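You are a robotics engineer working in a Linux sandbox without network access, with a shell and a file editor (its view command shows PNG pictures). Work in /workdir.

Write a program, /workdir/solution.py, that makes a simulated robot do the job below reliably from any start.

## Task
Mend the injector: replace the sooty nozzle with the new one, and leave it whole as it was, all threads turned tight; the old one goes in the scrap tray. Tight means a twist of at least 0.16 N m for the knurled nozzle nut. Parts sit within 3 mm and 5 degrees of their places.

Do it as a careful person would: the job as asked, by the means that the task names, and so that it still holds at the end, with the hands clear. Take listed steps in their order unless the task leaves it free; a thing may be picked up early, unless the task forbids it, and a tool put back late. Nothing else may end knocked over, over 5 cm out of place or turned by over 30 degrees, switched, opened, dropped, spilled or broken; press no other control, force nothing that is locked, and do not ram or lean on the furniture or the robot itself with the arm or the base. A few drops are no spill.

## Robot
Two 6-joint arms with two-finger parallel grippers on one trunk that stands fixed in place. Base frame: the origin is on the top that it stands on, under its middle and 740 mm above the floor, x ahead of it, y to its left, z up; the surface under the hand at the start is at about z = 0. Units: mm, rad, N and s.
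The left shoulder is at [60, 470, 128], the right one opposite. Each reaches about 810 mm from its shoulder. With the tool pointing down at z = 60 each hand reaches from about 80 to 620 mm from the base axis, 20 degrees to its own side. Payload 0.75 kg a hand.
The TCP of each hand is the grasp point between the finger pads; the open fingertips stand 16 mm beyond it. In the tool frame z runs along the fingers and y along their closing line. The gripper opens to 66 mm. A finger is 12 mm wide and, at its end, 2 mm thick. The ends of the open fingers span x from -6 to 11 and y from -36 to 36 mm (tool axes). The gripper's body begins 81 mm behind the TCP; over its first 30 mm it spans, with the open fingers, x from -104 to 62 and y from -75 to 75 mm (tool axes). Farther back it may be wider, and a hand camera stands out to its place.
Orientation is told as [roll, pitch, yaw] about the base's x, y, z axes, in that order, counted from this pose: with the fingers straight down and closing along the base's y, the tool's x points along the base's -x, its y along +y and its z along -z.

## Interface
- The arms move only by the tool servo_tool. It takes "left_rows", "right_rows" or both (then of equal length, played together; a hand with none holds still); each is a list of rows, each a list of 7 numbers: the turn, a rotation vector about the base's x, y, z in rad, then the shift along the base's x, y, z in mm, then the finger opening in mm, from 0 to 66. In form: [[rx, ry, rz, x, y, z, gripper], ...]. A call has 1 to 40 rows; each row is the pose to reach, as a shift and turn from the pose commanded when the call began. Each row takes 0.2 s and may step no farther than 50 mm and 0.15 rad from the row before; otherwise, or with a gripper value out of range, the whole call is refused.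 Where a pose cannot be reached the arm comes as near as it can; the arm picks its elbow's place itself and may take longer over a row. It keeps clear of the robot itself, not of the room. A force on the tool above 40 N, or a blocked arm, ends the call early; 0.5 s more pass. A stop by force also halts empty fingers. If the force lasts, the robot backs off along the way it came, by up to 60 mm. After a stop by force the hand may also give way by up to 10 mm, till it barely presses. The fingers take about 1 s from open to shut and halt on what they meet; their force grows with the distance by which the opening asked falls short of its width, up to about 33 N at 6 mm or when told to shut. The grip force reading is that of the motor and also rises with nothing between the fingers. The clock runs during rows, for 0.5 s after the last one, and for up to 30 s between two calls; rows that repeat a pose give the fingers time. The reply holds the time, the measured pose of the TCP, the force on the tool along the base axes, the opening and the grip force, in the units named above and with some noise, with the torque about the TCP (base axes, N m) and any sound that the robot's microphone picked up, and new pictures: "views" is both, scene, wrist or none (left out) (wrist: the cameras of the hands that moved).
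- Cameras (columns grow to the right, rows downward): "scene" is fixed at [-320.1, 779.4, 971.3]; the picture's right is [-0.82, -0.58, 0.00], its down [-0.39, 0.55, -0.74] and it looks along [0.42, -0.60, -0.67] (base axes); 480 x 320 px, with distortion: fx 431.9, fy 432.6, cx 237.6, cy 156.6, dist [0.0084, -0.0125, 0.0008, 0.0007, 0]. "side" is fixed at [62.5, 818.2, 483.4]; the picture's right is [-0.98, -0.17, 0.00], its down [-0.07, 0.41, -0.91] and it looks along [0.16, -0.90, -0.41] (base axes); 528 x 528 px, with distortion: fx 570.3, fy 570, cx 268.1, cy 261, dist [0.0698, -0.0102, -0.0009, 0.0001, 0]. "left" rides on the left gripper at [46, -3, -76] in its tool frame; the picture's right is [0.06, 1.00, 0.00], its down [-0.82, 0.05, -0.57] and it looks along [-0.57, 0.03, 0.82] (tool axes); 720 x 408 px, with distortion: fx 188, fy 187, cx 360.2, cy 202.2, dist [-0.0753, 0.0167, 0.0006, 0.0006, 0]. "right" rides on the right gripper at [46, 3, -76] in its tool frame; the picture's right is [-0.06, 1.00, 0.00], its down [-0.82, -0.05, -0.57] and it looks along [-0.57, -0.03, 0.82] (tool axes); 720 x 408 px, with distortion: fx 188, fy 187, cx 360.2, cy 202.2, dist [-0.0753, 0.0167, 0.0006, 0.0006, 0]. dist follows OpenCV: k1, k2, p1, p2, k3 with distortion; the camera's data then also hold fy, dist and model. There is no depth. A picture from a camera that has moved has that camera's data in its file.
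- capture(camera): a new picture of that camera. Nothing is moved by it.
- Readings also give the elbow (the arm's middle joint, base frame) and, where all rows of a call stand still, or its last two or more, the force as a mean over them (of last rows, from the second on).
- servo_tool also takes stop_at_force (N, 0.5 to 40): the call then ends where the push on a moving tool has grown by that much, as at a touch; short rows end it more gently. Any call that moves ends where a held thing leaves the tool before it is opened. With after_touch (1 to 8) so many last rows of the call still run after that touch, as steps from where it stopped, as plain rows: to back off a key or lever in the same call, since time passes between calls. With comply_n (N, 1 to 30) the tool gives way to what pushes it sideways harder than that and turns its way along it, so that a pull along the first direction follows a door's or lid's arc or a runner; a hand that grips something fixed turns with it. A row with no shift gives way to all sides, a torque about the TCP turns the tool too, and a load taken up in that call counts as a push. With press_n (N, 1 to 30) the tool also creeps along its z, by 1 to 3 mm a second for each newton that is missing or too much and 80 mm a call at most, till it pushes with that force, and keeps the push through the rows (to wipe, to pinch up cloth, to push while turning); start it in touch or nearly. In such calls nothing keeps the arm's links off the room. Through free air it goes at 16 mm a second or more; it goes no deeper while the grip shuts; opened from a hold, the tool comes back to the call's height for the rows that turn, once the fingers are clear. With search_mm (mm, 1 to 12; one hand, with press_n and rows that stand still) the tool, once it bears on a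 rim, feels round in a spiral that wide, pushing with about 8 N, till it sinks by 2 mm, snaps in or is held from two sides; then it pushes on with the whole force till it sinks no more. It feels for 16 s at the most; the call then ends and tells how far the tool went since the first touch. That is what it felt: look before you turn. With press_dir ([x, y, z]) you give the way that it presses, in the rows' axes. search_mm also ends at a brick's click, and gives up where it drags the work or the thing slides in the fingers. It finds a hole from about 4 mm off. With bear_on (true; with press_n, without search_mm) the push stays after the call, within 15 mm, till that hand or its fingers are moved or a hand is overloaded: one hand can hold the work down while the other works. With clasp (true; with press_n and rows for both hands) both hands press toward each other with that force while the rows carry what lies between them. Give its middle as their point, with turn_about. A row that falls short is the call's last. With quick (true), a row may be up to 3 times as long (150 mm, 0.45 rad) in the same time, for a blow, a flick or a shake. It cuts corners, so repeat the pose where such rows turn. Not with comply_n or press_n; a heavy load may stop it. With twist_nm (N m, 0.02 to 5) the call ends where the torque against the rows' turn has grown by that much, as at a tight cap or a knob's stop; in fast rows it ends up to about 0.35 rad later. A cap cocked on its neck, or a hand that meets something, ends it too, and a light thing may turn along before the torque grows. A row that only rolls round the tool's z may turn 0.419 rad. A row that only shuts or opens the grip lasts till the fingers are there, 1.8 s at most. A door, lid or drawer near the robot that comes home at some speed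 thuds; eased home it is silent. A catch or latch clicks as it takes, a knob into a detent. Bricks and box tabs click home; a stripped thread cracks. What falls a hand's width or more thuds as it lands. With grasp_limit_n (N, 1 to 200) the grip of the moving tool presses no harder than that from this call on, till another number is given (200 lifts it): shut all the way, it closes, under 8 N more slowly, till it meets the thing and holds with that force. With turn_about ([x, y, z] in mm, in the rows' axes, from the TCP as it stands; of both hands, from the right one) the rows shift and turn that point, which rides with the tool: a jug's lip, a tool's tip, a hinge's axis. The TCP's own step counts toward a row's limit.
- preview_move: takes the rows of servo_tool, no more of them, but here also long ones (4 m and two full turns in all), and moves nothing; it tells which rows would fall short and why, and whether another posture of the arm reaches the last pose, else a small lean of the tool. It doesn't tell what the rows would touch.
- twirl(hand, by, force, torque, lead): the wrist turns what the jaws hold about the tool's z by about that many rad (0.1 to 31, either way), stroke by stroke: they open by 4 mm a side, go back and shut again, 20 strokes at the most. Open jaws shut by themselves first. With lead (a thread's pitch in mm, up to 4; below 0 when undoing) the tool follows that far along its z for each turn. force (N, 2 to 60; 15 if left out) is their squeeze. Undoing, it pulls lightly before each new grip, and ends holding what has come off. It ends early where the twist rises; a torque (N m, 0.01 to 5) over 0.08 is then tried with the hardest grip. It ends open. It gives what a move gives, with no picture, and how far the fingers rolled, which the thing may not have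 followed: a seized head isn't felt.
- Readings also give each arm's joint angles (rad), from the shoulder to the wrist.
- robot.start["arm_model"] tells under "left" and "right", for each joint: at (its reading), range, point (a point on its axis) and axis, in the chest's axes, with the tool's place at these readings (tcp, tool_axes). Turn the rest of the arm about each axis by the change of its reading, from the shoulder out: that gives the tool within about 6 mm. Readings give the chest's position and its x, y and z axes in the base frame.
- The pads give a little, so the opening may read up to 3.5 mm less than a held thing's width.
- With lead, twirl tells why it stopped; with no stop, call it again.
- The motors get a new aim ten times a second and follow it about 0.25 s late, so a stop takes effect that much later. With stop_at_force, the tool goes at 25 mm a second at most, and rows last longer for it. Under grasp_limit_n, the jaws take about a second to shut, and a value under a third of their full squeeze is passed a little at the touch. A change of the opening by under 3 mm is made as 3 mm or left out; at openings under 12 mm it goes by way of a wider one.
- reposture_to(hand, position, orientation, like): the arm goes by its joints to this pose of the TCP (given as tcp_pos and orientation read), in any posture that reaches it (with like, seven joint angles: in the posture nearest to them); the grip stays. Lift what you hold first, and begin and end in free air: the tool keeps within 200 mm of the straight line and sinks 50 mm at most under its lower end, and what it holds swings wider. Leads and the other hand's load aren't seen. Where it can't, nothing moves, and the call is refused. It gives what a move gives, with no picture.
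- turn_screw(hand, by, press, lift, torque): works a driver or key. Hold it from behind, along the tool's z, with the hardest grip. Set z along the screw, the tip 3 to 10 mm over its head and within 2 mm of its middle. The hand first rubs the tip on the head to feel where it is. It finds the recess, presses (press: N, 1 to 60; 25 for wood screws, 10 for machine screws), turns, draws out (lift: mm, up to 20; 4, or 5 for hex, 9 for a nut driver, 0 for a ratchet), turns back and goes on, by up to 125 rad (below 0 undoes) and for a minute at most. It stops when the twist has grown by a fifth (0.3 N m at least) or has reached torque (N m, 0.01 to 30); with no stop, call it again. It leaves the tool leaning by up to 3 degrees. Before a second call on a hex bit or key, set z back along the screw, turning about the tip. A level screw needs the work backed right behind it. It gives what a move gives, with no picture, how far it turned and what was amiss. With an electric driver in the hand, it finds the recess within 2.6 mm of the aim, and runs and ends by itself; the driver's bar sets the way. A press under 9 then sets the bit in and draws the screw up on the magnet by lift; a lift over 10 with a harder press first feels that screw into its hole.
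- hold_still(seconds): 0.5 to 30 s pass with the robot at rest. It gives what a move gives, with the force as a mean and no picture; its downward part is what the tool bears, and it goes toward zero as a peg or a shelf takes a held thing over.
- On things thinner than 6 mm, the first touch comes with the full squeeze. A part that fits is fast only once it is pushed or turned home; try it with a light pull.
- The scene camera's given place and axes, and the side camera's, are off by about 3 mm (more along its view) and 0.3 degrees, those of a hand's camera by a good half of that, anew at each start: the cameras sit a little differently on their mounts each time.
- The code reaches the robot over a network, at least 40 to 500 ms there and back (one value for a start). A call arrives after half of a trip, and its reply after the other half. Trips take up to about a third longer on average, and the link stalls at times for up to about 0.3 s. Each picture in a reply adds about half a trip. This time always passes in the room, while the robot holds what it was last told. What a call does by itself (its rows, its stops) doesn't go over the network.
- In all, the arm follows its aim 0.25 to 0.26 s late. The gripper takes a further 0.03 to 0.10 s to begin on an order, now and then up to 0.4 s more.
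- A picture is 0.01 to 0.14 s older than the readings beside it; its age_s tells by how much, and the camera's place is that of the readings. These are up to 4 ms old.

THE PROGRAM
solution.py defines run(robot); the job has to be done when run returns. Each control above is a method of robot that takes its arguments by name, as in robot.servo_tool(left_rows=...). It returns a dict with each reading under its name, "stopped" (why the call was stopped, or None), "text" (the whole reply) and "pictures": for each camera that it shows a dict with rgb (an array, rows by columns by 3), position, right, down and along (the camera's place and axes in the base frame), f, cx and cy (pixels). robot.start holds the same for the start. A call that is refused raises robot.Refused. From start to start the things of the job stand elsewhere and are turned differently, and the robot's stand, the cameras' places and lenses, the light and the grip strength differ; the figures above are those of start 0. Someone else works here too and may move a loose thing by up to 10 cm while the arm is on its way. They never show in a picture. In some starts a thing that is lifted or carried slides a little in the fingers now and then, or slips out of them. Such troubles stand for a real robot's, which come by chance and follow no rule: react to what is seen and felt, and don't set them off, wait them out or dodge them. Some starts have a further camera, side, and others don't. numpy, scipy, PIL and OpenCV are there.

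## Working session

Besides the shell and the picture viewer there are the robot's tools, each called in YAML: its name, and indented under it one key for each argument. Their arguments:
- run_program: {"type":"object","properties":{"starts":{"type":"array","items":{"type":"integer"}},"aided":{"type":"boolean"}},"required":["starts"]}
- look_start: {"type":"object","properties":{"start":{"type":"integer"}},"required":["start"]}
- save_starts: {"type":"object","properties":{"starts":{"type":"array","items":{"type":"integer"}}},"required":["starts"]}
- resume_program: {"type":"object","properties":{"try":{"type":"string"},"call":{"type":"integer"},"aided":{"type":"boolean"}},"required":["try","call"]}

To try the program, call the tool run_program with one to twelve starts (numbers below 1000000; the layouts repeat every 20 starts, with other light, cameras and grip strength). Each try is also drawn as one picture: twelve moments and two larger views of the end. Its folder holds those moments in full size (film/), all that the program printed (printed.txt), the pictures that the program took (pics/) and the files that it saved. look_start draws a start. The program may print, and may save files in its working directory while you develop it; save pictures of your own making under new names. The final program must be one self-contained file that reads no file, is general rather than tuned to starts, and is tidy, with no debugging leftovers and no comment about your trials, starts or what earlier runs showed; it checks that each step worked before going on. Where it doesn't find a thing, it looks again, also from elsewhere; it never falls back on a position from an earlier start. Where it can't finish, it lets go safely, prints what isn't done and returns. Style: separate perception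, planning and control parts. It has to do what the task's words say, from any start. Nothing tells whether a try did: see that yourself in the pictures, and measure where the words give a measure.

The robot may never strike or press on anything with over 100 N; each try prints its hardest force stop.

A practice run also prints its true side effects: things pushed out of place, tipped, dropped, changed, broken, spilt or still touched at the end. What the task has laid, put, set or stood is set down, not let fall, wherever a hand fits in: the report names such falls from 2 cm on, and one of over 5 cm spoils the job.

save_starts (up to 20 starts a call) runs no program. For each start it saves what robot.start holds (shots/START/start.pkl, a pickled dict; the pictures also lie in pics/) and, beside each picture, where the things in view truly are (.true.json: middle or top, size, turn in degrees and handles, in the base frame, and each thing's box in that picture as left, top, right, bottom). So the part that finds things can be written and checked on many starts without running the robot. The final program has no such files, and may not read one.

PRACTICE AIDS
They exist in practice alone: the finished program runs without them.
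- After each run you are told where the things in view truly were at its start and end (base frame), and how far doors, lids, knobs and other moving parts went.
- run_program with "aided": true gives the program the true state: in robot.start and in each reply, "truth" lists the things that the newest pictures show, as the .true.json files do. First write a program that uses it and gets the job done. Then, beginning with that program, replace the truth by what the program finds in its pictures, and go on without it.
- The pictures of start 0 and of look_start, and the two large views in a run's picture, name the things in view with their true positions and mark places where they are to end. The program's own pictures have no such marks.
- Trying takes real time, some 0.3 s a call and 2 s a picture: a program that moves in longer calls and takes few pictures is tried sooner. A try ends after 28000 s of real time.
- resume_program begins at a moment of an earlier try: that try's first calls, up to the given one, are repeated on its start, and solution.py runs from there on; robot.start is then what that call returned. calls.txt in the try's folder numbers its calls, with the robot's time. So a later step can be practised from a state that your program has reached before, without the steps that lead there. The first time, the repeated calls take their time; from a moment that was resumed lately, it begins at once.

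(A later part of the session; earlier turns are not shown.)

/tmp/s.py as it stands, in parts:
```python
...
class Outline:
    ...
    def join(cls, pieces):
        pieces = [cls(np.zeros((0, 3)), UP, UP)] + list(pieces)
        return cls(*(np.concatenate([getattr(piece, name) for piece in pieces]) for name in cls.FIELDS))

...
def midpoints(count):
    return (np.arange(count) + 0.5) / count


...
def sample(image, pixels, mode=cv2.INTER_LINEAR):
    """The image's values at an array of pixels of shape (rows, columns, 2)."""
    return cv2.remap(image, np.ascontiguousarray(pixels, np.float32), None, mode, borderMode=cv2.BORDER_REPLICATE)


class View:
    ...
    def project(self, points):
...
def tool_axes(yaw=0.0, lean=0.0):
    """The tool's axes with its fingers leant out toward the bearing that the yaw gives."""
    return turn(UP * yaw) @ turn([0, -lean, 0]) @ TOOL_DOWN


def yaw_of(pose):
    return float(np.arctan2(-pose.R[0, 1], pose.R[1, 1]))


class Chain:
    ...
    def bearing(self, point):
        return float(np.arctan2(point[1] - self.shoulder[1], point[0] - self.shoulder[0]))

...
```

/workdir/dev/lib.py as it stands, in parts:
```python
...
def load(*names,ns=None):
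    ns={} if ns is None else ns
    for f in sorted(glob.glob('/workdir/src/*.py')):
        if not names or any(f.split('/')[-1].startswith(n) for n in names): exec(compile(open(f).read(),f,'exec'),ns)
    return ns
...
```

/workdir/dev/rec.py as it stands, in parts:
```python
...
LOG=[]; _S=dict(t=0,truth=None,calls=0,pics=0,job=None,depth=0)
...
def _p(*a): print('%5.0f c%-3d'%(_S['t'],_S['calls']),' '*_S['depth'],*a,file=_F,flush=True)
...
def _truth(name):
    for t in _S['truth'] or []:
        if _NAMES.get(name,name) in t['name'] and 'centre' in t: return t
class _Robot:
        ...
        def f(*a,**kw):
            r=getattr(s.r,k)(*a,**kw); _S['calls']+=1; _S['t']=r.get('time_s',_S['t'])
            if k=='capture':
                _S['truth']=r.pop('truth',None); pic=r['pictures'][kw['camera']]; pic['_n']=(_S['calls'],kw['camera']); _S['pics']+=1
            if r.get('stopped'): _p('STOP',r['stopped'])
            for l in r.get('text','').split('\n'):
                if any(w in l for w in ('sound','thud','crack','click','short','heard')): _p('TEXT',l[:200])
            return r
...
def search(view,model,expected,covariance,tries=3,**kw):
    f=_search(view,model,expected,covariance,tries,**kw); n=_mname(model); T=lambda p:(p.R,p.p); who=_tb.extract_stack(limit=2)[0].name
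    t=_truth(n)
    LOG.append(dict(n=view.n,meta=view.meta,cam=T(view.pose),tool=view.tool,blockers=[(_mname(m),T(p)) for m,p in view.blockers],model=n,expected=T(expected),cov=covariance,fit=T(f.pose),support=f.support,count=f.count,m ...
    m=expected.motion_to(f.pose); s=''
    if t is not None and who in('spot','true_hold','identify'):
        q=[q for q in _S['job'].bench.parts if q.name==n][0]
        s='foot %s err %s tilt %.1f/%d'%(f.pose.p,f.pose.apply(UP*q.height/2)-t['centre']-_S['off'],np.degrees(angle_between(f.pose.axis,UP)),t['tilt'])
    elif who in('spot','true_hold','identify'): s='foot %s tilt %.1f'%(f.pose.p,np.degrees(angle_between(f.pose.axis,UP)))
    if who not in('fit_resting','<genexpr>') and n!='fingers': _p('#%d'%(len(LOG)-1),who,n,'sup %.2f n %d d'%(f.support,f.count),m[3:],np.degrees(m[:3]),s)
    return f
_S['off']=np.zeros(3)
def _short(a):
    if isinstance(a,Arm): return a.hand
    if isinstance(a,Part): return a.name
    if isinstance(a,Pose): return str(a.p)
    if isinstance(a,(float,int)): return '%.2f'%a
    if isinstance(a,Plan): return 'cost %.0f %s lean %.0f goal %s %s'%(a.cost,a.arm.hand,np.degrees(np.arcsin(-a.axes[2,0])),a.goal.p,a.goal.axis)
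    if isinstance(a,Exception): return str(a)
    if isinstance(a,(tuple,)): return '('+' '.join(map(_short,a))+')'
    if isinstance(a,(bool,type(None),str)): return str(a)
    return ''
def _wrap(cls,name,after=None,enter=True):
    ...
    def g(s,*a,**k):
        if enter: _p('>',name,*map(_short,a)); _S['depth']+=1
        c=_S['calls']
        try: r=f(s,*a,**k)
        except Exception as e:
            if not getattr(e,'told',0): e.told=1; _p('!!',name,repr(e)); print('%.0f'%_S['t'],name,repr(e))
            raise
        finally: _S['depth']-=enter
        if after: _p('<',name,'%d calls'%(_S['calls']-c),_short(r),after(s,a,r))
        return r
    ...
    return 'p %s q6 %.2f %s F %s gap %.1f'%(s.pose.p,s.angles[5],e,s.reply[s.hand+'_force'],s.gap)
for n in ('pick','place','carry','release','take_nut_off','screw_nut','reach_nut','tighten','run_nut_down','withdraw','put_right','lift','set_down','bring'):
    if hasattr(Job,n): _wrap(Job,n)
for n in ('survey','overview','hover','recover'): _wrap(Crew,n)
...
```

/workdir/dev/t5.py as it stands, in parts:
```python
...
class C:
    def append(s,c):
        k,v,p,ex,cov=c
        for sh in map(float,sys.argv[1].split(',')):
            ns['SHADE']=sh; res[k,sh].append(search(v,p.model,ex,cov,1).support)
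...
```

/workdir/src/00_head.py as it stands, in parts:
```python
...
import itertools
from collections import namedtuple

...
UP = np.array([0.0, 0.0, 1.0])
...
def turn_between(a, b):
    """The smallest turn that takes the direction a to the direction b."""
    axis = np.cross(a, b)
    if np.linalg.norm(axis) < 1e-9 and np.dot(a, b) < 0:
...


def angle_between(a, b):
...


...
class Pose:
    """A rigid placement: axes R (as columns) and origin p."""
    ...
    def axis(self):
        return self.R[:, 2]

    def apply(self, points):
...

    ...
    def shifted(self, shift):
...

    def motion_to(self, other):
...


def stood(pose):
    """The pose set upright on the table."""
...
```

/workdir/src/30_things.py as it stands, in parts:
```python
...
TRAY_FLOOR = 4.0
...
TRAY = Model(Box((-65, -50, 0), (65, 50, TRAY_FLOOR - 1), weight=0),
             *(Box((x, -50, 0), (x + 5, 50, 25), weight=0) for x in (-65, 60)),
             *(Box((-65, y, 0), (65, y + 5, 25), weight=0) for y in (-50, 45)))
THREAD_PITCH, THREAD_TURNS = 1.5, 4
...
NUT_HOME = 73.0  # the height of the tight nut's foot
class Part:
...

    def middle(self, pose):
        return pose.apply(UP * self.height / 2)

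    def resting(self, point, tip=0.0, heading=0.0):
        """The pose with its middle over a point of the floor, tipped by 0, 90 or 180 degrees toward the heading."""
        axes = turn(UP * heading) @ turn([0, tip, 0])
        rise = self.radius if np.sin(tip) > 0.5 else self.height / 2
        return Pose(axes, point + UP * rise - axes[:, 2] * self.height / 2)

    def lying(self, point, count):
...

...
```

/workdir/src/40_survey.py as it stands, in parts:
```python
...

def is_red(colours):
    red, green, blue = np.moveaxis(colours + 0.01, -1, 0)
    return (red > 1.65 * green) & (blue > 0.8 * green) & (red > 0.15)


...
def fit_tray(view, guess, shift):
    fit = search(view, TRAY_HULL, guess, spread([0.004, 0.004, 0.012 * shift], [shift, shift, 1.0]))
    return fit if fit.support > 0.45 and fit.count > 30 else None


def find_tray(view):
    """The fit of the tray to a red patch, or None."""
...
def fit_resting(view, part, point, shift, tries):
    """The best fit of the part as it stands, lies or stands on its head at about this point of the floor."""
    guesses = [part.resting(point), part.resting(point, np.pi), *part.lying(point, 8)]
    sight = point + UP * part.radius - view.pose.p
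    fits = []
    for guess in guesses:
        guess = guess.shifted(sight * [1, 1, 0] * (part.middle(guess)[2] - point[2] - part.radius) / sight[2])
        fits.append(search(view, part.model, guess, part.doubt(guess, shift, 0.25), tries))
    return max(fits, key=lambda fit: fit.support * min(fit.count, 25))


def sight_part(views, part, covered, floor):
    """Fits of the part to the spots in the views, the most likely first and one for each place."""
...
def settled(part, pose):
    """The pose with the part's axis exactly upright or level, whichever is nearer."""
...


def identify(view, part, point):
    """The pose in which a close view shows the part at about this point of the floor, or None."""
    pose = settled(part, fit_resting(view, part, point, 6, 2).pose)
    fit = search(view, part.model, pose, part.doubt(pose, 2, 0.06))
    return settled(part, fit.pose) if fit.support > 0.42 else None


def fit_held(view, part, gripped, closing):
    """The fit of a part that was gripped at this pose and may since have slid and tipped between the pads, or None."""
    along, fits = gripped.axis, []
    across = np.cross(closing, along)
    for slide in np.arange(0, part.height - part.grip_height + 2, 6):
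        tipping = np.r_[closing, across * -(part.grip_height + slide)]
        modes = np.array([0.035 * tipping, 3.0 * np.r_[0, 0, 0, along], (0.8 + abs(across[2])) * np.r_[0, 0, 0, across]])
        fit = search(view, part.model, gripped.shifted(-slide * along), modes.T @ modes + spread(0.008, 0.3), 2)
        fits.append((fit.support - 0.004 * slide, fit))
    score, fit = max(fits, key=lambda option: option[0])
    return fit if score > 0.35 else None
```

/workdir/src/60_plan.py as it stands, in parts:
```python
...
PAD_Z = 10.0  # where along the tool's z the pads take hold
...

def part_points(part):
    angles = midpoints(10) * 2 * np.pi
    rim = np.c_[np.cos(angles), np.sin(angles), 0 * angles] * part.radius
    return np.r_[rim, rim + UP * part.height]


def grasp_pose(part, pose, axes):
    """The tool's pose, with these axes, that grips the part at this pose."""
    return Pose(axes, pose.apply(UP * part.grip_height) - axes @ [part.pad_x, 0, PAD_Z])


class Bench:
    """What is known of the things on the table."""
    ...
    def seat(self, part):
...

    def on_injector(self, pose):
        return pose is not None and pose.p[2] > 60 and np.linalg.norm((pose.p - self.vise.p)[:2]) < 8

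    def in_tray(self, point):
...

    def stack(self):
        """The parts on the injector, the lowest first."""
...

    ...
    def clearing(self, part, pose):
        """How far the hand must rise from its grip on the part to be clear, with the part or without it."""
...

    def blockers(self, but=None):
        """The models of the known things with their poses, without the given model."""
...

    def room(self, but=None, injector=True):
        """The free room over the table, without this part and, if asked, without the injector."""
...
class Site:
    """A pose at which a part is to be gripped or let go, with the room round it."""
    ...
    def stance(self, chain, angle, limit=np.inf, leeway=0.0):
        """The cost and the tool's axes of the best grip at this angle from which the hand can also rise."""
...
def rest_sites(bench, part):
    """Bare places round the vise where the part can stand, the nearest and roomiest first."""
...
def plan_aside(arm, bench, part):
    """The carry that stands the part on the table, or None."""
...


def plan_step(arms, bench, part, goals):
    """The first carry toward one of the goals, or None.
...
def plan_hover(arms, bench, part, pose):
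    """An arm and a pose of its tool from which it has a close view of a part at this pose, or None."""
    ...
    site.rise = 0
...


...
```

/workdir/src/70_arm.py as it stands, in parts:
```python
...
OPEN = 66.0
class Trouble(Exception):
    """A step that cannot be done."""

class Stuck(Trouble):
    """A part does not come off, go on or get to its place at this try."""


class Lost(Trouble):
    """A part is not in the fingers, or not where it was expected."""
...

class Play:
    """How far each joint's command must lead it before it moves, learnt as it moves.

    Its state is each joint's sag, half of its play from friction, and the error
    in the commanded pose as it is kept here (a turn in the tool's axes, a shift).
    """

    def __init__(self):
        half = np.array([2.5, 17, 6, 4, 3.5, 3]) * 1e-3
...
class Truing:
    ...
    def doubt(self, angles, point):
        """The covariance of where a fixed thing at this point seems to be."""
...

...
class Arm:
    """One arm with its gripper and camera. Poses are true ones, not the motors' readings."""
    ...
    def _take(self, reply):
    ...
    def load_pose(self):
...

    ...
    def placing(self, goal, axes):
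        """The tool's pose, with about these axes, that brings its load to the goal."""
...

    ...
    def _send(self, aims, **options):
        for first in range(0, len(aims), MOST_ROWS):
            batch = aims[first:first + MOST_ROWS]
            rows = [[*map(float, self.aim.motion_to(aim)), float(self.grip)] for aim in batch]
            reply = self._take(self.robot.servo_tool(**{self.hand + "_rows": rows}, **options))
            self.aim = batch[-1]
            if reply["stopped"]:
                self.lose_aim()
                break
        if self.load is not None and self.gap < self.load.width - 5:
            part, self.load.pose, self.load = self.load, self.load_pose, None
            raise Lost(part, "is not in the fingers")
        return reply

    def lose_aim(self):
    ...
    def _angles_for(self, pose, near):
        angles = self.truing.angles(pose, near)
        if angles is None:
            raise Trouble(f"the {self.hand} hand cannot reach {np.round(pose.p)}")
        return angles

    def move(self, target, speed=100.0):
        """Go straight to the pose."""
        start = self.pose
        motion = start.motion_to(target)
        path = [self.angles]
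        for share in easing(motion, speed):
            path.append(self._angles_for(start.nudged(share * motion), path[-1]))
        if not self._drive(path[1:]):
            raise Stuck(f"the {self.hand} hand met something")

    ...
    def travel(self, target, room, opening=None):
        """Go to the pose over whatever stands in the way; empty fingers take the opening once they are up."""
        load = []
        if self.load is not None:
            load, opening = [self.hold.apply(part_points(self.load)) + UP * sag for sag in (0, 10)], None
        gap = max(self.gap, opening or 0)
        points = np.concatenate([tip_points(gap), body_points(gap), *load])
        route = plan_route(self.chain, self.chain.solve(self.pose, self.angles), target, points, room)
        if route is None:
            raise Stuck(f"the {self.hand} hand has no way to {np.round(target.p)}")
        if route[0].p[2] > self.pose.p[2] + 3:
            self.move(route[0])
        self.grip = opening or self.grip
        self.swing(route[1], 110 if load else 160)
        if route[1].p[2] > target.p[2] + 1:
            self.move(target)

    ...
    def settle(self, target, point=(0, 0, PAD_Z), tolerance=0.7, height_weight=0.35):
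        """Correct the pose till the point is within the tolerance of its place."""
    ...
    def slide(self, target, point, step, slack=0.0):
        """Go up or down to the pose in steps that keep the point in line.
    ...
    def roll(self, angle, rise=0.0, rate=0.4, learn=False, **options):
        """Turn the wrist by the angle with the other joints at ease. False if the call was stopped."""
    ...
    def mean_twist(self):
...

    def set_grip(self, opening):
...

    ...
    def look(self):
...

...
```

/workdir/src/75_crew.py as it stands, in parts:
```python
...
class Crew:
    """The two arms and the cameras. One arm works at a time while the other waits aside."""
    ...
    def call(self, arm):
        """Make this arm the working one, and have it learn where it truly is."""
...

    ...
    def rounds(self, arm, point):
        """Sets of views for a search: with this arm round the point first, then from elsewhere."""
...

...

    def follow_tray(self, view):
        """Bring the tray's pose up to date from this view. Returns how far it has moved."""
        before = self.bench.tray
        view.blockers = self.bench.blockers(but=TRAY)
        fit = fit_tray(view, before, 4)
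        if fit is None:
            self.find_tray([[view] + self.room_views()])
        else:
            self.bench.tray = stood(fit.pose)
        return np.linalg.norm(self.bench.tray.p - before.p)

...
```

```bash
cd /workdir; python3 - <<'E'
def sub(p,a,b,n=1):
    s=open(p).read(); assert s.count(a)>=1,(p,a); open(p,'w').write(s.replace(a,b))
s=open('src/70_arm.py').read(); i=s.index('class Stuck'); j=s.index('class Play')
s=s[:i]+'''class Mishap(Trouble):
    """A step that has failed this time."""


'''+s[j:]
s=s.replace('raise Stuck(','raise Mishap(').replace('raise Trouble(f"the {self.hand} hand cannot reach','raise Mishap(f"the {self.hand} hand cannot reach')
s=s.replace('''            part, self.load.pose, self.load = self.load, self.load_pose, None
            raise Lost(part, "is not in the fingers")
''','''            part, self.load.pose, self.load = self.load, self.load_pose, None
            part.forget()
            raise Mishap(f"the {part.name} is not in the fingers")
''')
open('src/70_arm.py','w').write(s)
sub('src/30_things.py','''    def middle(self, pose):''','''    def forget(self):
        self.pose, self.last_place = None, self.pose.p

    def middle(self, pose):''')
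sub('src/40_survey.py','''    guesses = [part.resting(point), part.resting(point, np.pi), *part.lying(point, 8)]
''','''    guesses = [part.resting(point, tip) for tip in part.ends] + part.lying(point, 8)
''')
s=open('src/40_survey.py').read(); i=s.index('def identify'); j=s.index('def fit_held')
s=s[:i]+'''def confirm(view, part, pose, shift, least=0.4):
    """The pose in which a close view shows the part within about this shift of the given pose, or None."""
    fit = search(view, part.model, pose, part.doubt(pose, shift, 0.03 * shift))
    body = fit.pose.apply(part_points(part) * [0.8, 0.8, 0.5] + UP * part.height / 4)
    if fit.support < least or part.copper and is_copper(sample(view.image, view.project(body)[None])).mean() < 0.25:
        return None
    return settled(part, fit.pose)


def identify(view, part, point):
    """The pose in which a close view shows the part at about this point of the floor, or None."""
    return confirm(view, part, settled(part, fit_resting(view, part, point, 6, 2).pose), 2, 0.44)


'''+s[j:]
s=s.replace('''def is_red(colours):''','''def is_copper(colours):
    red, green, blue = np.moveaxis(colours + 0.01, -1, 0)
    return (red > 1.55 * green) & (green > 1.1 * blue)


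def is_red(colours):''')
s=s.replace('part_points(part)','part.rims()')
open('src/40_survey.py','w').write(s)
s=open('src/60_plan.py').read(); i=s.index('def part_points'); j=s.index('def grasp_pose')
s=(s[:i]+s[j:]).replace('part_points(part)','part.rims()'); open('src/60_plan.py','w').write(s)
sub('src/70_arm.py','part_points(self.load)','self.load.rims()')
sub('src/30_things.py','''    def resting(self''','''    def rims(self):
        """Points round both ends of the cylinder that encloses the part."""
        angles = midpoints(10) * 2 * np.pi
        rim = np.c_[np.cos(angles), np.sin(angles), 0 * angles] * self.radius
        return np.r_[rim, rim + UP * self.height]

    def resting(self''')
sub('src/60_plan.py','''    def on_injector(self, pose):
        return pose is not None and pose.p[2] > 60 and np.linalg.norm((pose.p - self.vise.p)[:2]) < 8
''','''    def over_injector(self, point):
        return point[2] > 60 and np.linalg.norm((point - self.vise.p)[:2]) < 10

    def on_injector(self, pose):
        return pose is not None and self.over_injector(pose.p)
''')
s=open('src/75_crew.py').read(); i=s.index('    def follow_tray')
s=s[:i]+'''    def follow_tray(self, arm):
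        """Bring the tray's pose up to date with the hand that is over it. False if it had to be sought."""
        bench, view = self.bench, self.look(arm)
        view.blockers = bench.blockers(but=TRAY)
        fit = fit_tray(view, bench.tray, 4)
        if fit is None:
            self.find_tray(self.rounds(arm, bench.tray.p))
        else:
            bench.tray = stood(fit.pose)
        return fit is not None

    def hover(self, part, pose):
        """A close view of the place of this pose, or None if no hand gets there."""
        plan = plan_hover(self.arms, self.bench, part, pose)
        if plan is None:
            return None
        arm, target = plan
        self.call(arm)
        arm.travel(target, self.bench.room(), OPEN)
        return self.look(arm)

    def find(self, part, rounds):
        """Search the table for the part, and make sure of it from close by."""
        bench, tried = self.bench, []
        for views in rounds:
            for sighting in sight_part(views, part, bench.covered, bench.floor)[:4]:
                point = part.middle(sighting.pose)
                point[2] = bench.floor(point)
                if sum(np.linalg.norm(point - other) < 15 for other in tried) < 2:
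                    tried.append(point)
                    view = self.hover(part, part.resting(point))
                    part.pose = view and identify(view, part, point)
                    if part.pose is not None:
                        return
        raise Trouble(f"the {part.name} was not found")

    def spot(self, view, part, shift):
        """Find the part close to where it is thought to be."""
        view.blockers = self.bench.blockers(but=part.model)
        pose = confirm(view, part, part.pose, shift)
        if pose is None:
            part.forget()
            raise Mishap(f"the {part.name} is not in its place")
        part.pose = pose

    def visit(self, part):
        view = self.hover(part, part.pose)
        if view is not None:
            self.spot(view, part, 1.5)

    def recover(self, part):
        """Find a lost part: back on the injector if it was lost there, or else on the table."""
        bench = self.bench
        place = bench.vise.p if part.last_place is None else part.last_place
        if bench.over_injector(place):
            view = self.hover(part, bench.seat(part))
            poses = [bench.seat(part)] + [bench.vise.shifted(UP * NUT_HOME)] * (part is bench.nut)
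            part.pose = view and next(filter(None, (confirm(view, part, pose, 1.5, 0.55) for pose in poses)), None)
        if part.pose is None:
            working = min(self.arms, key=lambda arm: arm in self.parked)
            self.find(part, self.rounds(working, place))
'''
open('src/75_crew.py','w').write(s)
sub('src/40_survey.py','fit.count > 30 else None','fit.count > 20 else None')
E
cat > src/80_job.py <<'E'


# --------------------------------------------------------------------------
# Control: carrying parts
# --------------------------------------------------------------------------

TRIES = 5
TABLE_STATIONS = (34, 9)


class Carrier:
    """Takes parts up and sets them down, with a look at each stage."""

    def __init__(self, crew):
        self.crew, self.bench = crew, crew.bench

    def carry(self, part, plan):
        if plan is None:
            raise Trouble(f"no hand can carry the {part.name}")
        self.pick(plan.arm, part, plan.axes)
        self.place(plan.arm, plan.goal)

    def put_aside(self, part):
        self.carry(part, plan_aside(self.crew.arms[0], self.bench, part))

    def put_on(self, part):
        self.carry(part, plan_step(self.crew.arms, self.bench, part, [self.bench.seat(part)]))

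    def put_in_tray(self, part):
        floor = self.bench.tray.apply(UP * TRAY_FLOOR)
        goals = [part.resting(floor)] + ([] if part.pose.axis[2] > 0.7 else part.lying(floor, 8))
        self.carry(part, plan_step(self.crew.arms, self.bench, part, goals))

    def empty_hands(self):
        for arm in self.crew.arms:
            if arm.load is not None:
                self.set_down(arm)
            elif arm.grip == 0:
                arm.set_grip(arm.gap + 24)

    def set_down(self, arm):
        """Stand or lay the load on the table wherever that can be done."""
        part = arm.load
        if self.bench.on_injector(arm.load_pose):
            self.lift(arm)
        for rest in rest_sites(self.bench, part):
            for goal in (rest.pose, *part.lying(rest.pose.p, 8)):
                if Site(self.bench, part, goal).stance(arm.chain, arm.grip_angle)[1] is not None:
                    return self.place(arm, goal)
        raise Trouble(f"there is no room for the {part.name}")

    def pick(self, arm, part, axes):
        bench, crew = self.bench, self.crew

        def grasp(rise=0.0):
            square = turn_between(axes[:, 1], axes[:, 1] - part.pose.axis * (axes[:, 1] @ part.pose.axis))
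            return grasp_pose(part, part.pose, square @ axes).shifted(UP * rise)

        crew.call(arm)
        arm.travel(grasp(bench.clearing(part, part.pose)), bench.room(), part.opening)
        crew.spot(crew.look(arm), part, 4)
        arm.move(grasp(10), 50)
        crew.spot(crew.look(arm), part, 1.5)
        arm.slide(grasp(), (0, 0, PAD_Z), 6, 3)
        arm.settle(grasp())
        crew.spot(crew.look(arm), part, 1.0)
        bench.whole = False
        arm.grasp(part)
        self.lift(arm)
        crew.look(arm)

    def lift(self, arm):
        part, pose = arm.load, arm.load_pose
        clear = arm.pose.shifted(UP * self.bench.clearing(part, pose))
        if not self.bench.on_injector(pose):
            arm.move(clear, 50)
        elif not arm.slide(clear, arm.hold.p, 9):
            self.crew.look(arm)
            self.release(arm)
            raise Mishap(f"the {part.name} does not come off")

    def release(self, arm):
        part = arm.load
        part.pose = settled(part, arm.load_pose)
        arm.let_go(part.opening)
        arm.move(arm.pose.shifted(UP * max(part.height - part.grip_height + 22, 34)), 50)

    def bring(self, arm, goal, rise):
        """Carry the load to this height over the goal. Returns the tool's axes there."""
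        part = arm.load
        axes = Site(self.bench, part, goal).stance(arm.chain, arm.grip_angle, leeway=0.12)[1]
        if axes is None:
            raise Mishap(f"the {part.name} cannot be brought to its place")
        arm.travel(arm.placing(goal.shifted(UP * rise), axes), self.bench.room(but=part))
        return axes

    def bring_over_tray(self, arm, goal, rise):
        """Carry the load over the tray, wherever that stands by now. Returns the tool's axes and the goal."""
        for _ in range(TRIES):
            axes, before = self.bring(arm, goal, rise), self.bench.tray.p
            still_there = self.crew.follow_tray(arm)
            goal = goal.shifted(self.bench.tray.p - before)
            if still_there:
                return axes, goal
        raise Mishap("the scrap tray does not show from close by")

    def place(self, arm, goal):
        bench, crew, part = self.bench, self.crew, arm.load
        fine = bench.on_injector(goal)
        rises = [height - goal.p[2] for height in part.stations] if fine else TABLE_STATIONS
        if bench.in_tray(goal.p):
            axes, goal = self.bring_over_tray(arm, goal, rises[0] + 10)
        else:
            axes = self.bring(arm, goal, rises[0])
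        for _ in range(TRIES):
            for rise in rises:
                arm.move(arm.placing(goal.shifted(UP * rise), axes), 30)
                crew.look(arm)
                arm.settle(arm.placing(goal.shifted(UP * rise), axes), arm.hold.p, 0.7 if fine else 2.0)
            arm.slide(arm.placing(goal.shifted(UP * -3), axes), arm.hold.p, 6, 4.5)
            crew.look(arm)
            if part.middle(arm.load_pose)[2] < part.middle(goal)[2] + (2.5 if fine else 5):
                self.release(arm)
                part.pose = part.pose.shifted(UP * (goal.p[2] - part.pose.p[2]))
                return crew.spot(crew.look(arm), part, 1.5)
            rises = rises[-1:]
        raise Mishap(f"the {part.name} does not go into its place")


# --------------------------------------------------------------------------
# Control: turning the nut
# --------------------------------------------------------------------------

STROKE = 5.4
LEAD = THREAD_PITCH / (2 * np.pi)
FREE_TURNS = THREAD_TURNS - 0.25
# Twists in N m, beyond the wrist's own friction. The lower mark has to be reached in two grips.
TIGHT, TIGHT_ENOUGH, BEARING = 0.22, 0.18, 0.06


class Turner:
    """Turns the nut stroke by stroke, with the wrist's axis along the injector's."""

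    def __init__(self, crew):
        self.crew, self.bench, self.nut = crew, crew.bench, crew.bench.nut

    def over_nut(self, yaw):
        return grasp_pose(self.nut, self.nut.pose, tool_axes(yaw))

    def reach(self):
        """Set the open fingers round the nut. Returns the arm."""
        bench, arm = self.bench, self.crew.arms[0]
        self.crew.call(arm)
        target = self.over_nut(arm.chain.bearing(bench.vise.p))
        arm.travel(Pose(target.R, [*target.p[:2], 175]), bench.room(), self.nut.opening)
        self.crew.look(arm)
        arm.move(target, 50)
        return arm

    def grip(self, arm, way):
        """Wind the wrist back against the way of the turn and take the nut."""
        arm.roll(-way * STROKE / 2 - arm.angles[5], learn=True)
        self.crew.look(arm)
        arm.settle(self.over_nut(yaw_of(arm.pose)))
        arm.grasp(self.nut)

    def let_go(self, arm, way):
        """Open the fingers, and reckon how far the stroke has moved the nut."""
        height = self.nut.pose.p[2] + (arm.angles[5] + way * STROKE / 2) * LEAD
        self.nut.pose = self.bench.vise.shifted(UP * np.clip(height, NUT_HOME, self.nut.seat))
        arm.let_go(self.nut.width + 13)

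    def undo(self):
        """Turn the nut off its thread."""
        arm = self.reach()
        angle = (self.nut.seat - self.nut.pose.p[2]) / LEAD + np.pi / 2
        for _ in range(max(1, int(np.ceil(angle / STROKE)))):
            self.grip(arm, 1)
            arm.roll(STROKE, STROKE * LEAD)
            self.let_go(arm, 1)

    def tighten(self):
        """Turn the nut tight. False if it has jammed short of its seat."""
        arm, best = self.reach(), 0.0
        friction = np.median([0.07, *(self.run_down(arm) if self.nut.pose.p[2] > self.nut.seat - 1 else [])])
        for _ in range(2 * THREAD_TURNS):
            self.grip(arm, -1)
            twist = self.wring(arm, max(friction, 0.06))
            self.let_go(arm, -1)
            if twist >= TIGHT or min(twist, best) >= TIGHT_ENOUGH:
                arm.move(arm.pose.shifted(UP * 45), 50)
                self.crew.spot(self.crew.look(arm), self.nut, 0.5)
                return self.nut.pose.p[2] < NUT_HOME + 2
            best = max(best, twist)
        raise Mishap("the nut does not get tight")

    def run_down(self, arm):
        """Turn the nut briskly to just short of its seat. Returns the twists that the free wrist needed."""
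        count = int(np.ceil(2 * np.pi * FREE_TURNS / STROKE))
        angle, twists = 2 * np.pi * FREE_TURNS / count, []
        for stroke in range(count):
            self.grip(arm, -1)
            if stroke == 0:
                arm.slide(arm.pose.shifted(UP * -2), arm.hold.p, 2)
            arm.roll(-0.15)
            free = arm.roll(0.15 - angle, -angle * LEAD, 0.3, twist_nm=0.12)
            twists += [arm.mean_twist()] if free else []
            self.let_go(arm, -1)
            if not free:
                break
        return twists

    def wring(self, arm, friction):
        """Turn in small steps till the twist is at the mark or a new grip is needed. Returns the twist."""
        start, twist, strained = arm.pose.p, 0.0, 0
        while (twist < TIGHT and strained < 16 and arm.angles[5] > -STROKE / 2
               and np.linalg.norm((arm.pose.p - start)[:2]) < 2.5):
            twist = arm.wring(-0.04 if twist > BEARING else -0.15) - friction
            if twist > BEARING:
                twist, strained = arm.mean_twist() - friction, strained + 1
        return twist


# --------------------------------------------------------------------------
# Control: the job
# --------------------------------------------------------------------------

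MOST_STEPS, MOST_MISHAPS = 80, 14

Step = namedtuple("Step", "name done action")


class Job:
    """The repair. What has to be done next follows from where the parts were last seen."""

    def __init__(self, robot):
        self.bench = Bench()
        self.crew = Crew(robot, self.bench)
        self.carrier, self.turner = Carrier(self.crew), Turner(self.crew)
        self.setbacks = (Mishap, robot.Refused)
        self.checked, self.tight = True, False

    def steps_left(self):
        bench, crew, carrier = self.bench, self.crew, self.carrier
        surveyed, on = bench.bare.any(), bench.stack()
        opened = surveyed and bench.sooty not in on
        scrapped = opened and bench.sooty.pose is not None and bench.in_tray(bench.sooty.middle(bench.sooty.pose))

        def take_off(part, action):
            return Step(f"take the {part.name} off", opened or surveyed and part not in on, action)

        def put_on(part):
            return Step(f"put the {part.name} on", opened and part in on, partial(carrier.put_on, part))

        steps = [Step("empty the hands", all(arm.grip > 0 for arm in crew.arms), carrier.empty_hands),
                 Step("find the injector and the scrap tray", surveyed, crew.survey),
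                 *(Step(f"find the {part.name}", part.pose is not None or not surveyed, partial(crew.recover, part))
                   for part in bench.parts),
                 Step("look the injector over", self.checked, self.check_injector),
                 take_off(bench.sleeve, partial(carrier.put_aside, bench.sleeve)),
                 take_off(bench.nut, self.take_nut_off),
                 Step("put the sooty nozzle in the scrap tray", scrapped, self.scrap_nozzle),
                 put_on(bench.spacer), put_on(bench.new), put_on(bench.nut),
                 Step("turn the nut tight", self.tight, self.tighten_nut),
                 put_on(bench.sleeve)]
        return [step for step in steps if not step.done]

    def work(self):
        mishaps = 0
        for _ in range(MOST_STEPS):
            steps = self.steps_left()
            if not steps:
                return
            try:
                steps[0].action()
            except self.setbacks as mishap:
                print(f"While trying to {steps[0].name}: {mishap}.")
                self.checked, mishaps = False, mishaps + 1
                if mishaps > MOST_MISHAPS:
                    break
        raise Trouble("too much has gone wrong")

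    def check_injector(self):
        for part in self.bench.stack()[-1:]:
            self.crew.visit(part)
        self.checked = True

    def take_nut_off(self):
        self.turner.undo()
        self.carrier.put_aside(self.bench.nut)

    def scrap_nozzle(self):
        self.carrier.put_in_tray(self.bench.sooty)
        self.checked = False

    def tighten_nut(self):
        self.tight = self.turner.tighten()
        if not self.tight:
            self.take_nut_off()

    def withdraw(self):
        """Set down what is still held and take both hands clear."""
        for action in (self.carrier.empty_hands, *(partial(self.crew.park, arm) for arm in self.crew.arms)):
            try:
                action()
            except (Trouble, *self.setbacks) as trouble:
                print(f"While taking the hands clear: {trouble}.")


def run(robot):
    job = Job(robot)
    try:
        job.work()
        print("The injector is mended, and the sooty nozzle is in the scrap tray.")
    except Trouble as trouble:
        print(f"Stopped, as {trouble}. Not done: " + "; ".join(step.name for step in job.steps_left()) + ".")
    finally:
        job.withdraw()
E
sed -i 's/^from collections import namedtuple/from collections import namedtuple\nfrom functools import partial/' src/00_head.py
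python3 - <<'E'
p='/workdir/dev/rec.py'; s=open(p).read()
s=s.replace("""for n in ('pick','place','carry','release','take_nut_off','screw_nut','reach_nut','tighten','run_nut_down','withdraw','put_right','lift','set_down','bring'):
    if hasattr(Job,n): _wrap(Job,n)""","""for n in ('pick','place','carry','release','take_nut_off','undo','tighten','run_down','withdraw','check_injector','lift','set_down','bring'):
    for c in (Job,Carrier,Turner):
        if hasattr(c,n): _wrap(c,n)""")
s=s.replace("""who=_tb.extract_stack(limit=2)[0].name
""","""st=[x.name for x in _tb.extract_stack(limit=3)]; who=st[0] if st[1]=='confirm' else st[1]
    if st[1]=='confirm' and who=='<genexpr>': who='recover'
""")
s=s.replace("who in('spot','true_hold','identify')","who in('spot','true_hold','identify','recover')")
s=s.replace("if who not in('fit_resting','<genexpr>') and n!='fingers'","if who not in('fit_resting','<genexpr>','fit_held') and n!='fingers'")
s=s.replace("""_S['off']=np.zeros(3)
""","""_S['off']=np.zeros(3)
_fh=fit_held
def fit_held(view,part,gripped,closing):
    k=len(LOG); f=_fh(view,part,gripped,closing); es=LOG[k:]; del LOG[k:]
    e=es[0]; e['who']='true_hold'; LOG.append(e)
    if f is None: _p('#%d'%k,'true_hold',part.name,'NONE',['%.2f'%x['support'] for x in es]); return f
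    e.update(fit=(f.pose.R,f.pose.p),support=f.support,count=f.count); t=_truth(part.name); m=gripped.motion_to(f.pose)
    _p('#%d'%k,'true_hold',part.name,'sup %.2f n %d d'%(f.support,f.count),m[3:],np.degrees(m[:3]),'foot',f.pose.p,'err',t and part.middle(f.pose)-t['centre']-_S['off'],'tilt %.1f/%s'%(np.degrees(angle_between(f.pose.axis,UP)),t and t['tilt']))
    return f
""")
s=s.replace("e.told=1; _p('!!',name,repr(e)); print('%.0f'%_S['t'],name,repr(e))","e.told=1; _p('!!',name,repr(e))")
open(p,'w').write(s)
E
cat > dev/drop.py <<'E'


_rng=np.random.default_rng()
_left={}
def _swing(s,target,speed,_f=Arm.swing):
    if not _left: _left.update({n:int(_rng.integers(1,3)) if n in('nut','sleeve') else 1 for n in _NAMES if n!='spacer'})
    if s.load is not None:
        _left[s.load.name]-=1
        if _left[s.load.name]==0:
            send=s._send; part=s.load
            def cut(aims,**k):
                del s._send
                i=int(_rng.integers(2,max(3,len(aims)-2))); aims=aims[:min(i+3,40)]
                rows=[[*map(float,s.aim.motion_to(a)),0. if j<i else part.width+14.] for j,a in enumerate(aims)]
                s._take(s.robot.servo_tool(**{s.hand+'_rows':rows+rows[-1:]})); s.aim=aims[-1]
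                _p('DROP',part.name,s.load_pose.p); print('DROP',part.name,s.load_pose.p)
                return s._send([s.aim]*4)
            s._send=cut
    return _f(s,target,speed)
Arm.swing=_swing
E
./mk.sh dev dev/drop.py; cat src/*.py > /tmp/s.py; python3 dev/undef.py /tmp/s.py
```

```text
2194 solution.py
undefined {}
unused ['run']
long [822]
```

run_program:
  starts: [60,61,62,63]
  aided: true

```text
start 60: the program ran to its end; ended at 992 s after 530 calls; force stops 15, the hardest at 40 N; side effects: ij nut is still touched; picture: runs/023_start60/film.png
truly, at the start (base frame, mm): new nozzle middle [330.0, -35.0, 27.0], turned -24.0 degrees; copper sealing sleeve middle [275.0, 50.0, 127.0], turned -90.0 degrees; knurled nozzle nut middle [275.0, 50.0, 97.0], turned -90.0 degrees; sooty nozzle middle [275.0, 50.0, 121.0], turned -90.0 degrees; scrap top [203.0, 234.0, 4.0], turned -89.0 degrees; scrap tray middle [203.0, 234.0, 13.0], turned -89.0 degrees; leaflet middle [566.0, -75.0, 133.0], turned -100.0 degrees
truly, at the end (base frame, mm): nozzle spacer middle [575.0, -175.0, 12.0], turned 119.0 degrees; new nozzle middle [701.0, 231.0, 10.0], turned 41.0 degrees; copper sealing sleeve middle [316.0, -77.0, 11.0], turned -133.0 degrees; knurled nozzle nut middle [477.0, 116.0, 70.0], turned -22.0 degrees; sooty nozzle middle [202.0, 233.0, 13.0], turned -68.0 degrees; scrap top [203.0, 234.0, 4.0], turned -89.0 degrees; scrap tray middle [203.0, 234.0, 13.0], turned -89.0 degrees; leaflet middle [684.0, -132.0, 133.0], turned -90.0 degrees
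DROP sleeve [343.   46.7 170.2]
While trying to take the sleeve off: the sleeve is not in the fingers.
DROP nut [343.5  93.1 175.1]
While trying to take the nut off: the nut is not in the fingers.
DROP sooty nozzle [250.5 108.2 115.3]
While trying to put the sooty nozzle in the scrap tray: the sooty nozzle is not in the fingers.
While trying to put the new nozzle on: the new nozzle is not in its place.
DROP new nozzle [275.2  41.2 124.9]
While trying to put the new nozzle on: the new nozzle is not in the fingers.
While trying to put the new nozzle on: the new nozzle is not in its place.
While trying to put the nut on: the left hand met something.
While trying to empty the hands: the left hand met something.
While trying to empty the hands: the left hand met something.
While trying to empty the hands: the left hand met something.
While trying to empty the hands: 1503.346193751015 is not a number from -1500 to 1500.
While trying to empty the hands: the left hand met something.
While trying to empty the hands: the left hand met something.
While trying to empty the hands: 1541.5742946980945 is not a number from -1500 to 1500.
While trying to empty the hands: 1534.6836020043618 is not a number from -1500 to 1500.
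Stopped, as too much has gone wrong. Not done: empty the hands; look the injector over; put the nut on; turn the nut tight; put the sleeve on.
While taking the hands clear: 1534.6836020043618 is not a number from -1500 to 1500.
While taking the hands clear: 1534.6836020043618 is not a number from -1500 to 1500.
time 989 calls 525 pics 130 cpu 160

start 61: the program ran to its end; ended at 721 s after 394 calls; force stops 2, the hardest at 43 N; side effects: none; picture: runs/023_start61/film.png
truly, at the start (base frame, mm): new nozzle middle [194.0, 6.0, 27.0], turned -108.0 degrees; copper sealing sleeve middle [275.0, 50.0, 127.0], turned -90.0 degrees; knurled nozzle nut middle [275.0, 50.0, 97.0], turned -90.0 degrees; sooty nozzle middle [275.0, 50.0, 121.0], turned -90.0 degrees; scrap top [250.0, 230.0, 4.0], turned -76.0 degrees; scrap tray middle [250.0, 230.0, 13.0], turned -76.0 degrees
truly, at the end (base frame, mm): nozzle spacer middle [275.0, 50.0, 90.0], turned -97.0 degrees; new nozzle middle [275.0, 50.0, 121.0], turned 130.0 degrees; copper sealing sleeve middle [368.0, 134.0, 6.0], turned 51.0 degrees; knurled nozzle nut middle [404.0, 45.0, 15.0], turned -109.0 degrees; sooty nozzle middle [250.0, 228.0, 13.0], turned -71.0 degrees; scrap top [250.0, 231.0, 4.0], turned -76.0 degrees; scrap tray middle [250.0, 231.0, 13.0], turned -76.0 degrees
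DROP nut [375.1  48.9 149.5]
While trying to take the nut off: the nut is not in the fingers.
DROP sooty nozzle [283.1 116.8 107.8]
While trying to put the sooty nozzle in the scrap tray: the sooty nozzle is not in the fingers.
DROP new nozzle [231.7   8.4 138.9]
While trying to put the new nozzle on: the new nozzle is not in the fingers.
Stopped, as no hand can carry the nut. Not done: put the nut on; turn the nut tight; put the sleeve on.
time 721 calls 394 pics 102 cpu 126

start 62: the program ran to its end; ended at 299 s after 172 calls; force stops 0; side effects: ij worn was dropped, not set down; picture: runs/023_start62/film.png
truly, at the start (base frame, mm): new nozzle middle [318.0, -87.0, 27.0], turned 16.0 degrees; copper sealing sleeve middle [175.0, -50.0, 127.0], turned -90.0 degrees; knurled nozzle nut middle [175.0, -50.0, 97.0], turned -90.0 degrees; sooty nozzle middle [175.0, -50.0, 121.0], turned -90.0 degrees; scrap top [202.0, 125.0, 4.0], turned -51.0 degrees; scrap tray middle [202.0, 125.0, 13.0], turned -51.0 degrees; leaflet middle [484.0, -45.0, 133.0], turned -94.0 degrees
truly, at the end (base frame, mm): nozzle spacer middle [175.0, -50.0, 90.0], turned -90.0 degrees; new nozzle middle [318.0, -87.0, 27.0], turned 16.0 degrees; copper sealing sleeve middle [246.0, -19.0, 6.0], turned -74.0 degrees; knurled nozzle nut middle [166.0, -175.0, 24.0], turned -50.0 degrees; sooty nozzle middle [157.0, 42.0, 10.0], turned -102.0 degrees; scrap top [202.0, 126.0, 4.0], turned -51.0 degrees; drive gear middle [270.0, 514.0, 29.0], turned -90.0 degrees; pump vane middle [190.0, 493.0, 16.0], turned -90.0 degrees; shaft rack middle [270.0, 550.0, 13.0], turned -90.0 degrees; pump vane middle [190.0, 531.0, 16.0], turned -90.0 degrees;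 pump rotor middle [270.0, 586.0, 26.0], turned -90.0 degrees; vane rack middle [190.0, 550.0, 6.0], turned -90.0 degrees; brass thumb nut middle [120.0, 520.0, 8.0], turned -90.0 degrees; scrap tray middle [202.0, 126.0, 13.0], turned -51.0 degrees
DROP sleeve [269.3  14.6 136.4]
While trying to take the sleeve off: the sleeve is not in the fingers.
DROP sooty nozzle [190.2  80.7  88.5]
While trying to put the sooty nozzle in the scrap tray: the sooty nozzle is not in the fingers.
Stopped, as no hand can carry the sooty nozzle. Not done: put the sooty nozzle in the scrap tray; put the new nozzle on; put the nut on; turn the nut tight; put the sleeve on.
time 299 calls 172 pics 50 cpu 64

start 63: the program ran to its end; ended at 689 s after 320 calls; force stops 0; side effects: ij nozzle on the floor; ij worn was dropped, not set down; picture: runs/023_start63/film.png
truly, at the start (base frame, mm): new nozzle middle [132.0, -80.0, 27.0], turned 127.0 degrees; copper sealing sleeve middle [225.0, -50.0, 127.0], turned -90.0 degrees; knurled nozzle nut middle [225.0, -50.0, 97.0], turned -90.0 degrees; sooty nozzle middle [225.0, -50.0, 121.0], turned -90.0 degrees; scrap top [164.0, 110.0, 4.0], turned -110.0 degrees; drive gear middle [320.0, 514.0, 29.0], turned -90.0 degrees; leaflet middle [467.0, -71.0, 133.0], turned -70.0 degrees; pump rotor middle [320.0, 586.0, 26.0], turned -90.0 degrees; shaft rack middle [320.0, 550.0, 13.0], turned -90.0 degrees; pump vane middle [240.0, 493.0, 16.0], turned -90.0 degrees; pump vane middle [240.0, 531.0, 16.0], turned -90.0 degrees; vane rack middle [240.0, 550.0, 6.0], turned -90.0 degrees; brass thumb nut middle [170.0, 520.0, 8.0], turned -90.0 degrees; leaflet middle [529.0, 750.0, 133.0], turned -90.0 degrees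; feed pump block middle [250.0, 750.0, 41.0], turned -90.0 degrees; scrap tray middle [164.0, 110.0, 13.0], turned -110.0 degrees
truly, at the end (base frame, mm): nozzle spacer middle [225.0, -50.0, 90.0], turned -90.0 degrees; new nozzle middle [73.0, -459.0, -730.0], turned -89.0 degrees; copper sealing sleeve middle [218.0, -174.0, 6.0], turned -156.0 degrees; knurled nozzle nut middle [323.0, -153.0, 24.0], turned 134.0 degrees; sooty nozzle middle [116.0, 87.0, 26.0], turned -88.0 degrees; scrap top [163.0, 102.0, 4.0], turned -108.0 degrees; drive gear middle [320.0, 514.0, 29.0], turned -90.0 degrees; pump vane middle [240.0, 493.0, 16.0], turned -90.0 degrees; shaft rack middle [320.0, 550.0, 13.0], turned -90.0 degrees; pump vane middle [240.0, 531.0, 16.0], turned -90.0 degrees; pump rotor middle [320.0, 586.0, 26.0], turned -90.0 degrees; vane rack middle [240.0, 550.0, 6.0], turned -90.0 degrees; brass thumb nut middle [170.0, 520.0, 8.0], turned -90.0 degrees; scrap tray middle [163.0, 102.0, 13.0], turned -108.0 degrees
DROP nut [ 351.6 -155.9  188.7]
While trying to take the nut off: the nut is not in the fingers.
DROP sooty nozzle [206.5  65.7  84.5]
While trying to put the sooty nozzle in the scrap tray: the sooty nozzle is not in the fingers.
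DROP new nozzle [236.6 -51.9 124.4]
While trying to put the new nozzle on: the new nozzle is not in the fingers.
While trying to put the new nozzle on: the new nozzle is not in its place.
Stopped, as the new nozzle was not found. Not done: find the new nozzle; look the injector over; put the new nozzle on; put the nut on; turn the nut tight; put the sleeve on.
time 689 calls 320 pics 104 cpu 168
```

```bash
cd /workdir; cat > dev/tr.sh <<'E'
#!/bin/bash
# tr.sh RUN from to
sed 's/  */ /g' runs/$1/trace.txt | awk -v a=${2:-0} -v b=${3:-99999} '$1>=a && $1<=b' | grep -v "${4:-true_on\|< settle\|< roll\|< travel\|< grasp}" | cut -c1-${5:-150}
E
chmod +x dev/tr.sh; dev/tr.sh 023_start60 0 9999 | grep -n 'DROP\|!!\|carry\|identify\|recover\|STOP' | cut -c1-170 | head -70
```

```text
16: 45 c16 #228 identify new nozzle sup 0.70 n 151 d [-0.1 0.1 0.3] [0.1 0.1 0. ] foot [323.1 -31.8 0.8] err [0.7 1.2 0.8] tilt 0.1/0
18: 45 c16 > carry sleeve cost 4 left lean -0 goal [392.4 51.9 0. ] [0. 0. 1.]
30: 72 c35 DROP sleeve [343. 46.7 170.2]
31: 74 c36 !! travel Mishap('the sleeve is not in the fingers')
32: 76 c37 > recover sleeve
37: 122 c59 #480 identify sleeve sup 0.61 n 113 d [0. 0.1 0.4] [-0.1 -0. 0. ] foot [320.5 -62.5 0.8] err [1.1 0.6 0.8] tilt 0.1/180
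44: 228 c116 > carry nut cost 3 left lean -0 goal [375.7 114.4 0. ] [0. 0. 1.]
56: 266 c140 DROP nut [343.5 93.1 175.1]
57: 268 c141 !! travel Mishap('the nut is not in the fingers')
58: 270 c142 > recover nut
62: 306 c155 #778 identify nut sup 0.72 n 141 d [ 0. -0. 0.1] [-0. 0.4 0. ] foot [484.3 80. 15.3] err [-0.2 2. 0.5] tilt 89.6/90
67: 317 c158 > carry sooty nozzle cost 1 left lean -0 goal [194. 238. 4.] [0. 0. 1.]
78: 340 c176 DROP sooty nozzle [250.5 108.2 115.3]
79: 342 c177 !! travel Mishap('the sooty nozzle is not in the fingers')
80: 343 c178 > recover sooty nozzle
84: 370 c190 #1025 identify sooty nozzle sup 0.96 n 110 d [ 0. -0. -0.1] [0. 0. 0.] foot [305.2 159.7 9.1] err [-0.8 -0. -0.9] tilt 90.0/90
89: 376 c193 > carry sooty nozzle cost 43 left lean -0 goal [169. 227.7 13.5] [0.9 0.4 0. ]
111: 432 c227 > carry new nozzle cost 10 left lean -0 goal [267.4 51.9 94. ] [0. 0. 1.]
114: 441 c230 !! pick Mishap('the new nozzle is not in its place')
115: 441 c230 > recover new nozzle
119: 477 c242 #1279 identify new nozzle sup 0.76 n 149 d [-0.1 0.1 0.3] [0.1 0.1 0. ] foot [336.8 -50.4 0.8] err [2.4 0.7 0.8] tilt 0.1/0
124: 482 c244 > carry new nozzle cost 13 left lean 10 goal [267.4 51.9 94. ] [0. 0. 1.]
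134: 503 c258 DROP new nozzle [275.2 41.2 124.9]
135: 505 c259 !! travel Mishap('the new nozzle is not in the fingers')
136: 507 c260 > recover new nozzle
140: 536 c272 #1499 identify new nozzle sup 0.60 n 178 d [ 0. -0.1 -0.2] [ 0. -0. 0.] foot [297. -52.6 8.8] tilt 89.9
145: 540 c274 > carry new nozzle cost 222 right lean -0 goal [382.7 15.5 9.5] [-0.3 -1. 0. ]
150: 576 c293 STOP stopped in row 2 (right hand): the force on the tool passed its limit at 40 N (the readings are from after the stop); the commanded pos
152: 579 c296 !! pick Mishap('the new nozzle is not in its place')
153: 579 c296 > recover new nozzle
157: 624 c310 #1771 identify new nozzle sup 0.52 n 191 d [ 7.8 1.4 -0.9] [-0. 0. -0.4] foot [294.1 -42.4 8.4] err [ 1.3 0.2 -1.7] tilt 90.0/90
162: 630 c312 > carry new nozzle cost 234 right lean -0 goal [382.7 15.5 9.5] [-0.3 -1. 0. ]
178: 688 c345 > carry new nozzle cost 98 right lean -40 goal [375.7 -10.6 0. ] [0. 0. 1.]
194: 743 c376 > carry new nozzle cost 10 left lean 10 goal [267.4 51.9 94. ] [0. 0. 1.]
211: 807 c419 > carry nut cost 141 left lean -20 goal [386.2 28.7 14.5] [0.3 1. 0. ]
222: 870 c451 STOP stopped in row 6 (left hand): the force on the tool passed its limit at 40 N (the readings are from after the stop); the commanded pose
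223: 870 c451 !! place Mishap('the left hand met something')
227: 874 c453 STOP stopped in row 5 (left hand): the force on the tool passed its limit at 40 N (the readings are from after the stop); the commanded pose
228: 874 c453 !! travel Mishap('the left hand met something')
232: 877 c455 STOP stopped in row 3 (left hand): the force on the tool passed its limit at 40 N (the readings are from after the stop); the commanded pose
233: 877 c455 !! travel Mishap('the left hand met something')
237: 884 c458 STOP stopped in row 3 (left hand): the force on the tool passed its limit at 40 N (the readings are from after the stop); the commanded pose
238: 884 c458 !! travel Mishap('the left hand met something')
243: 904 c472 STOP stopped in row 4 (left hand): the force on the tool passed its limit at 40 N (the readings are from after the stop); the commanded pose
249: 914 c478 !! settle Refused('1503.346193751015 is not a number from -1500 to 1500')
257: 932 c485 STOP stopped in row 9 (left hand): the force on the tool passed its limit at 40 N (the readings are from after the stop); the commanded pose
258: 933 c486 STOP stopped in row 4 (left hand): the force on the tool passed its limit at 40 N (the readings are from after the stop); the commanded pose
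260: 935 c487 STOP stopped in row 4 (left hand): the force on the tool passed its limit at 40 N (the readings are from after the stop); the commanded pose
262: 936 c488 STOP stopped in row 2 (left hand): the force on the tool passed its limit at 40 N (the readings are from after the stop); the commanded pose
264: 937 c489 STOP stopped in row 2 (left hand): the force on the tool passed its limit at 40 N (the readings are from after the stop); the commanded pose
268: 941 c492 STOP stopped in row 5 (left hand): the force on the tool passed its limit at 40 N (the readings are from after the stop); the commanded pose
270: 942 c493 STOP stopped in row 4 (left hand): the force on the tool passed its limit at 40 N (the readings are from after the stop); the commanded pose
273: 945 c495 STOP stopped in row 5 (left hand): the force on the tool passed its limit at 40 N (the readings are from after the stop); the commanded pose
274: 945 c495 !! place Mishap('the left hand met something')
280: 959 c500 STOP stopped in row 10 (left hand): the force on the tool passed its limit at 40 N (the readings are from after the stop); the commanded pos
281: 959 c500 !! place Mishap('the left hand met something')
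310: 989 c525 !! settle Refused('1541.5742946980945 is not a number from -1500 to 1500')
314: 989 c525 !! travel Refused('1534.6836020043618 is not a number from -1500 to 1500')
319: 989 c525 !! travel Refused('1534.6836020043618 is not a number from -1500 to 1500')
320: 989 c525 !! travel Refused('1534.6836020043618 is not a number from -1500 to 1500')
```

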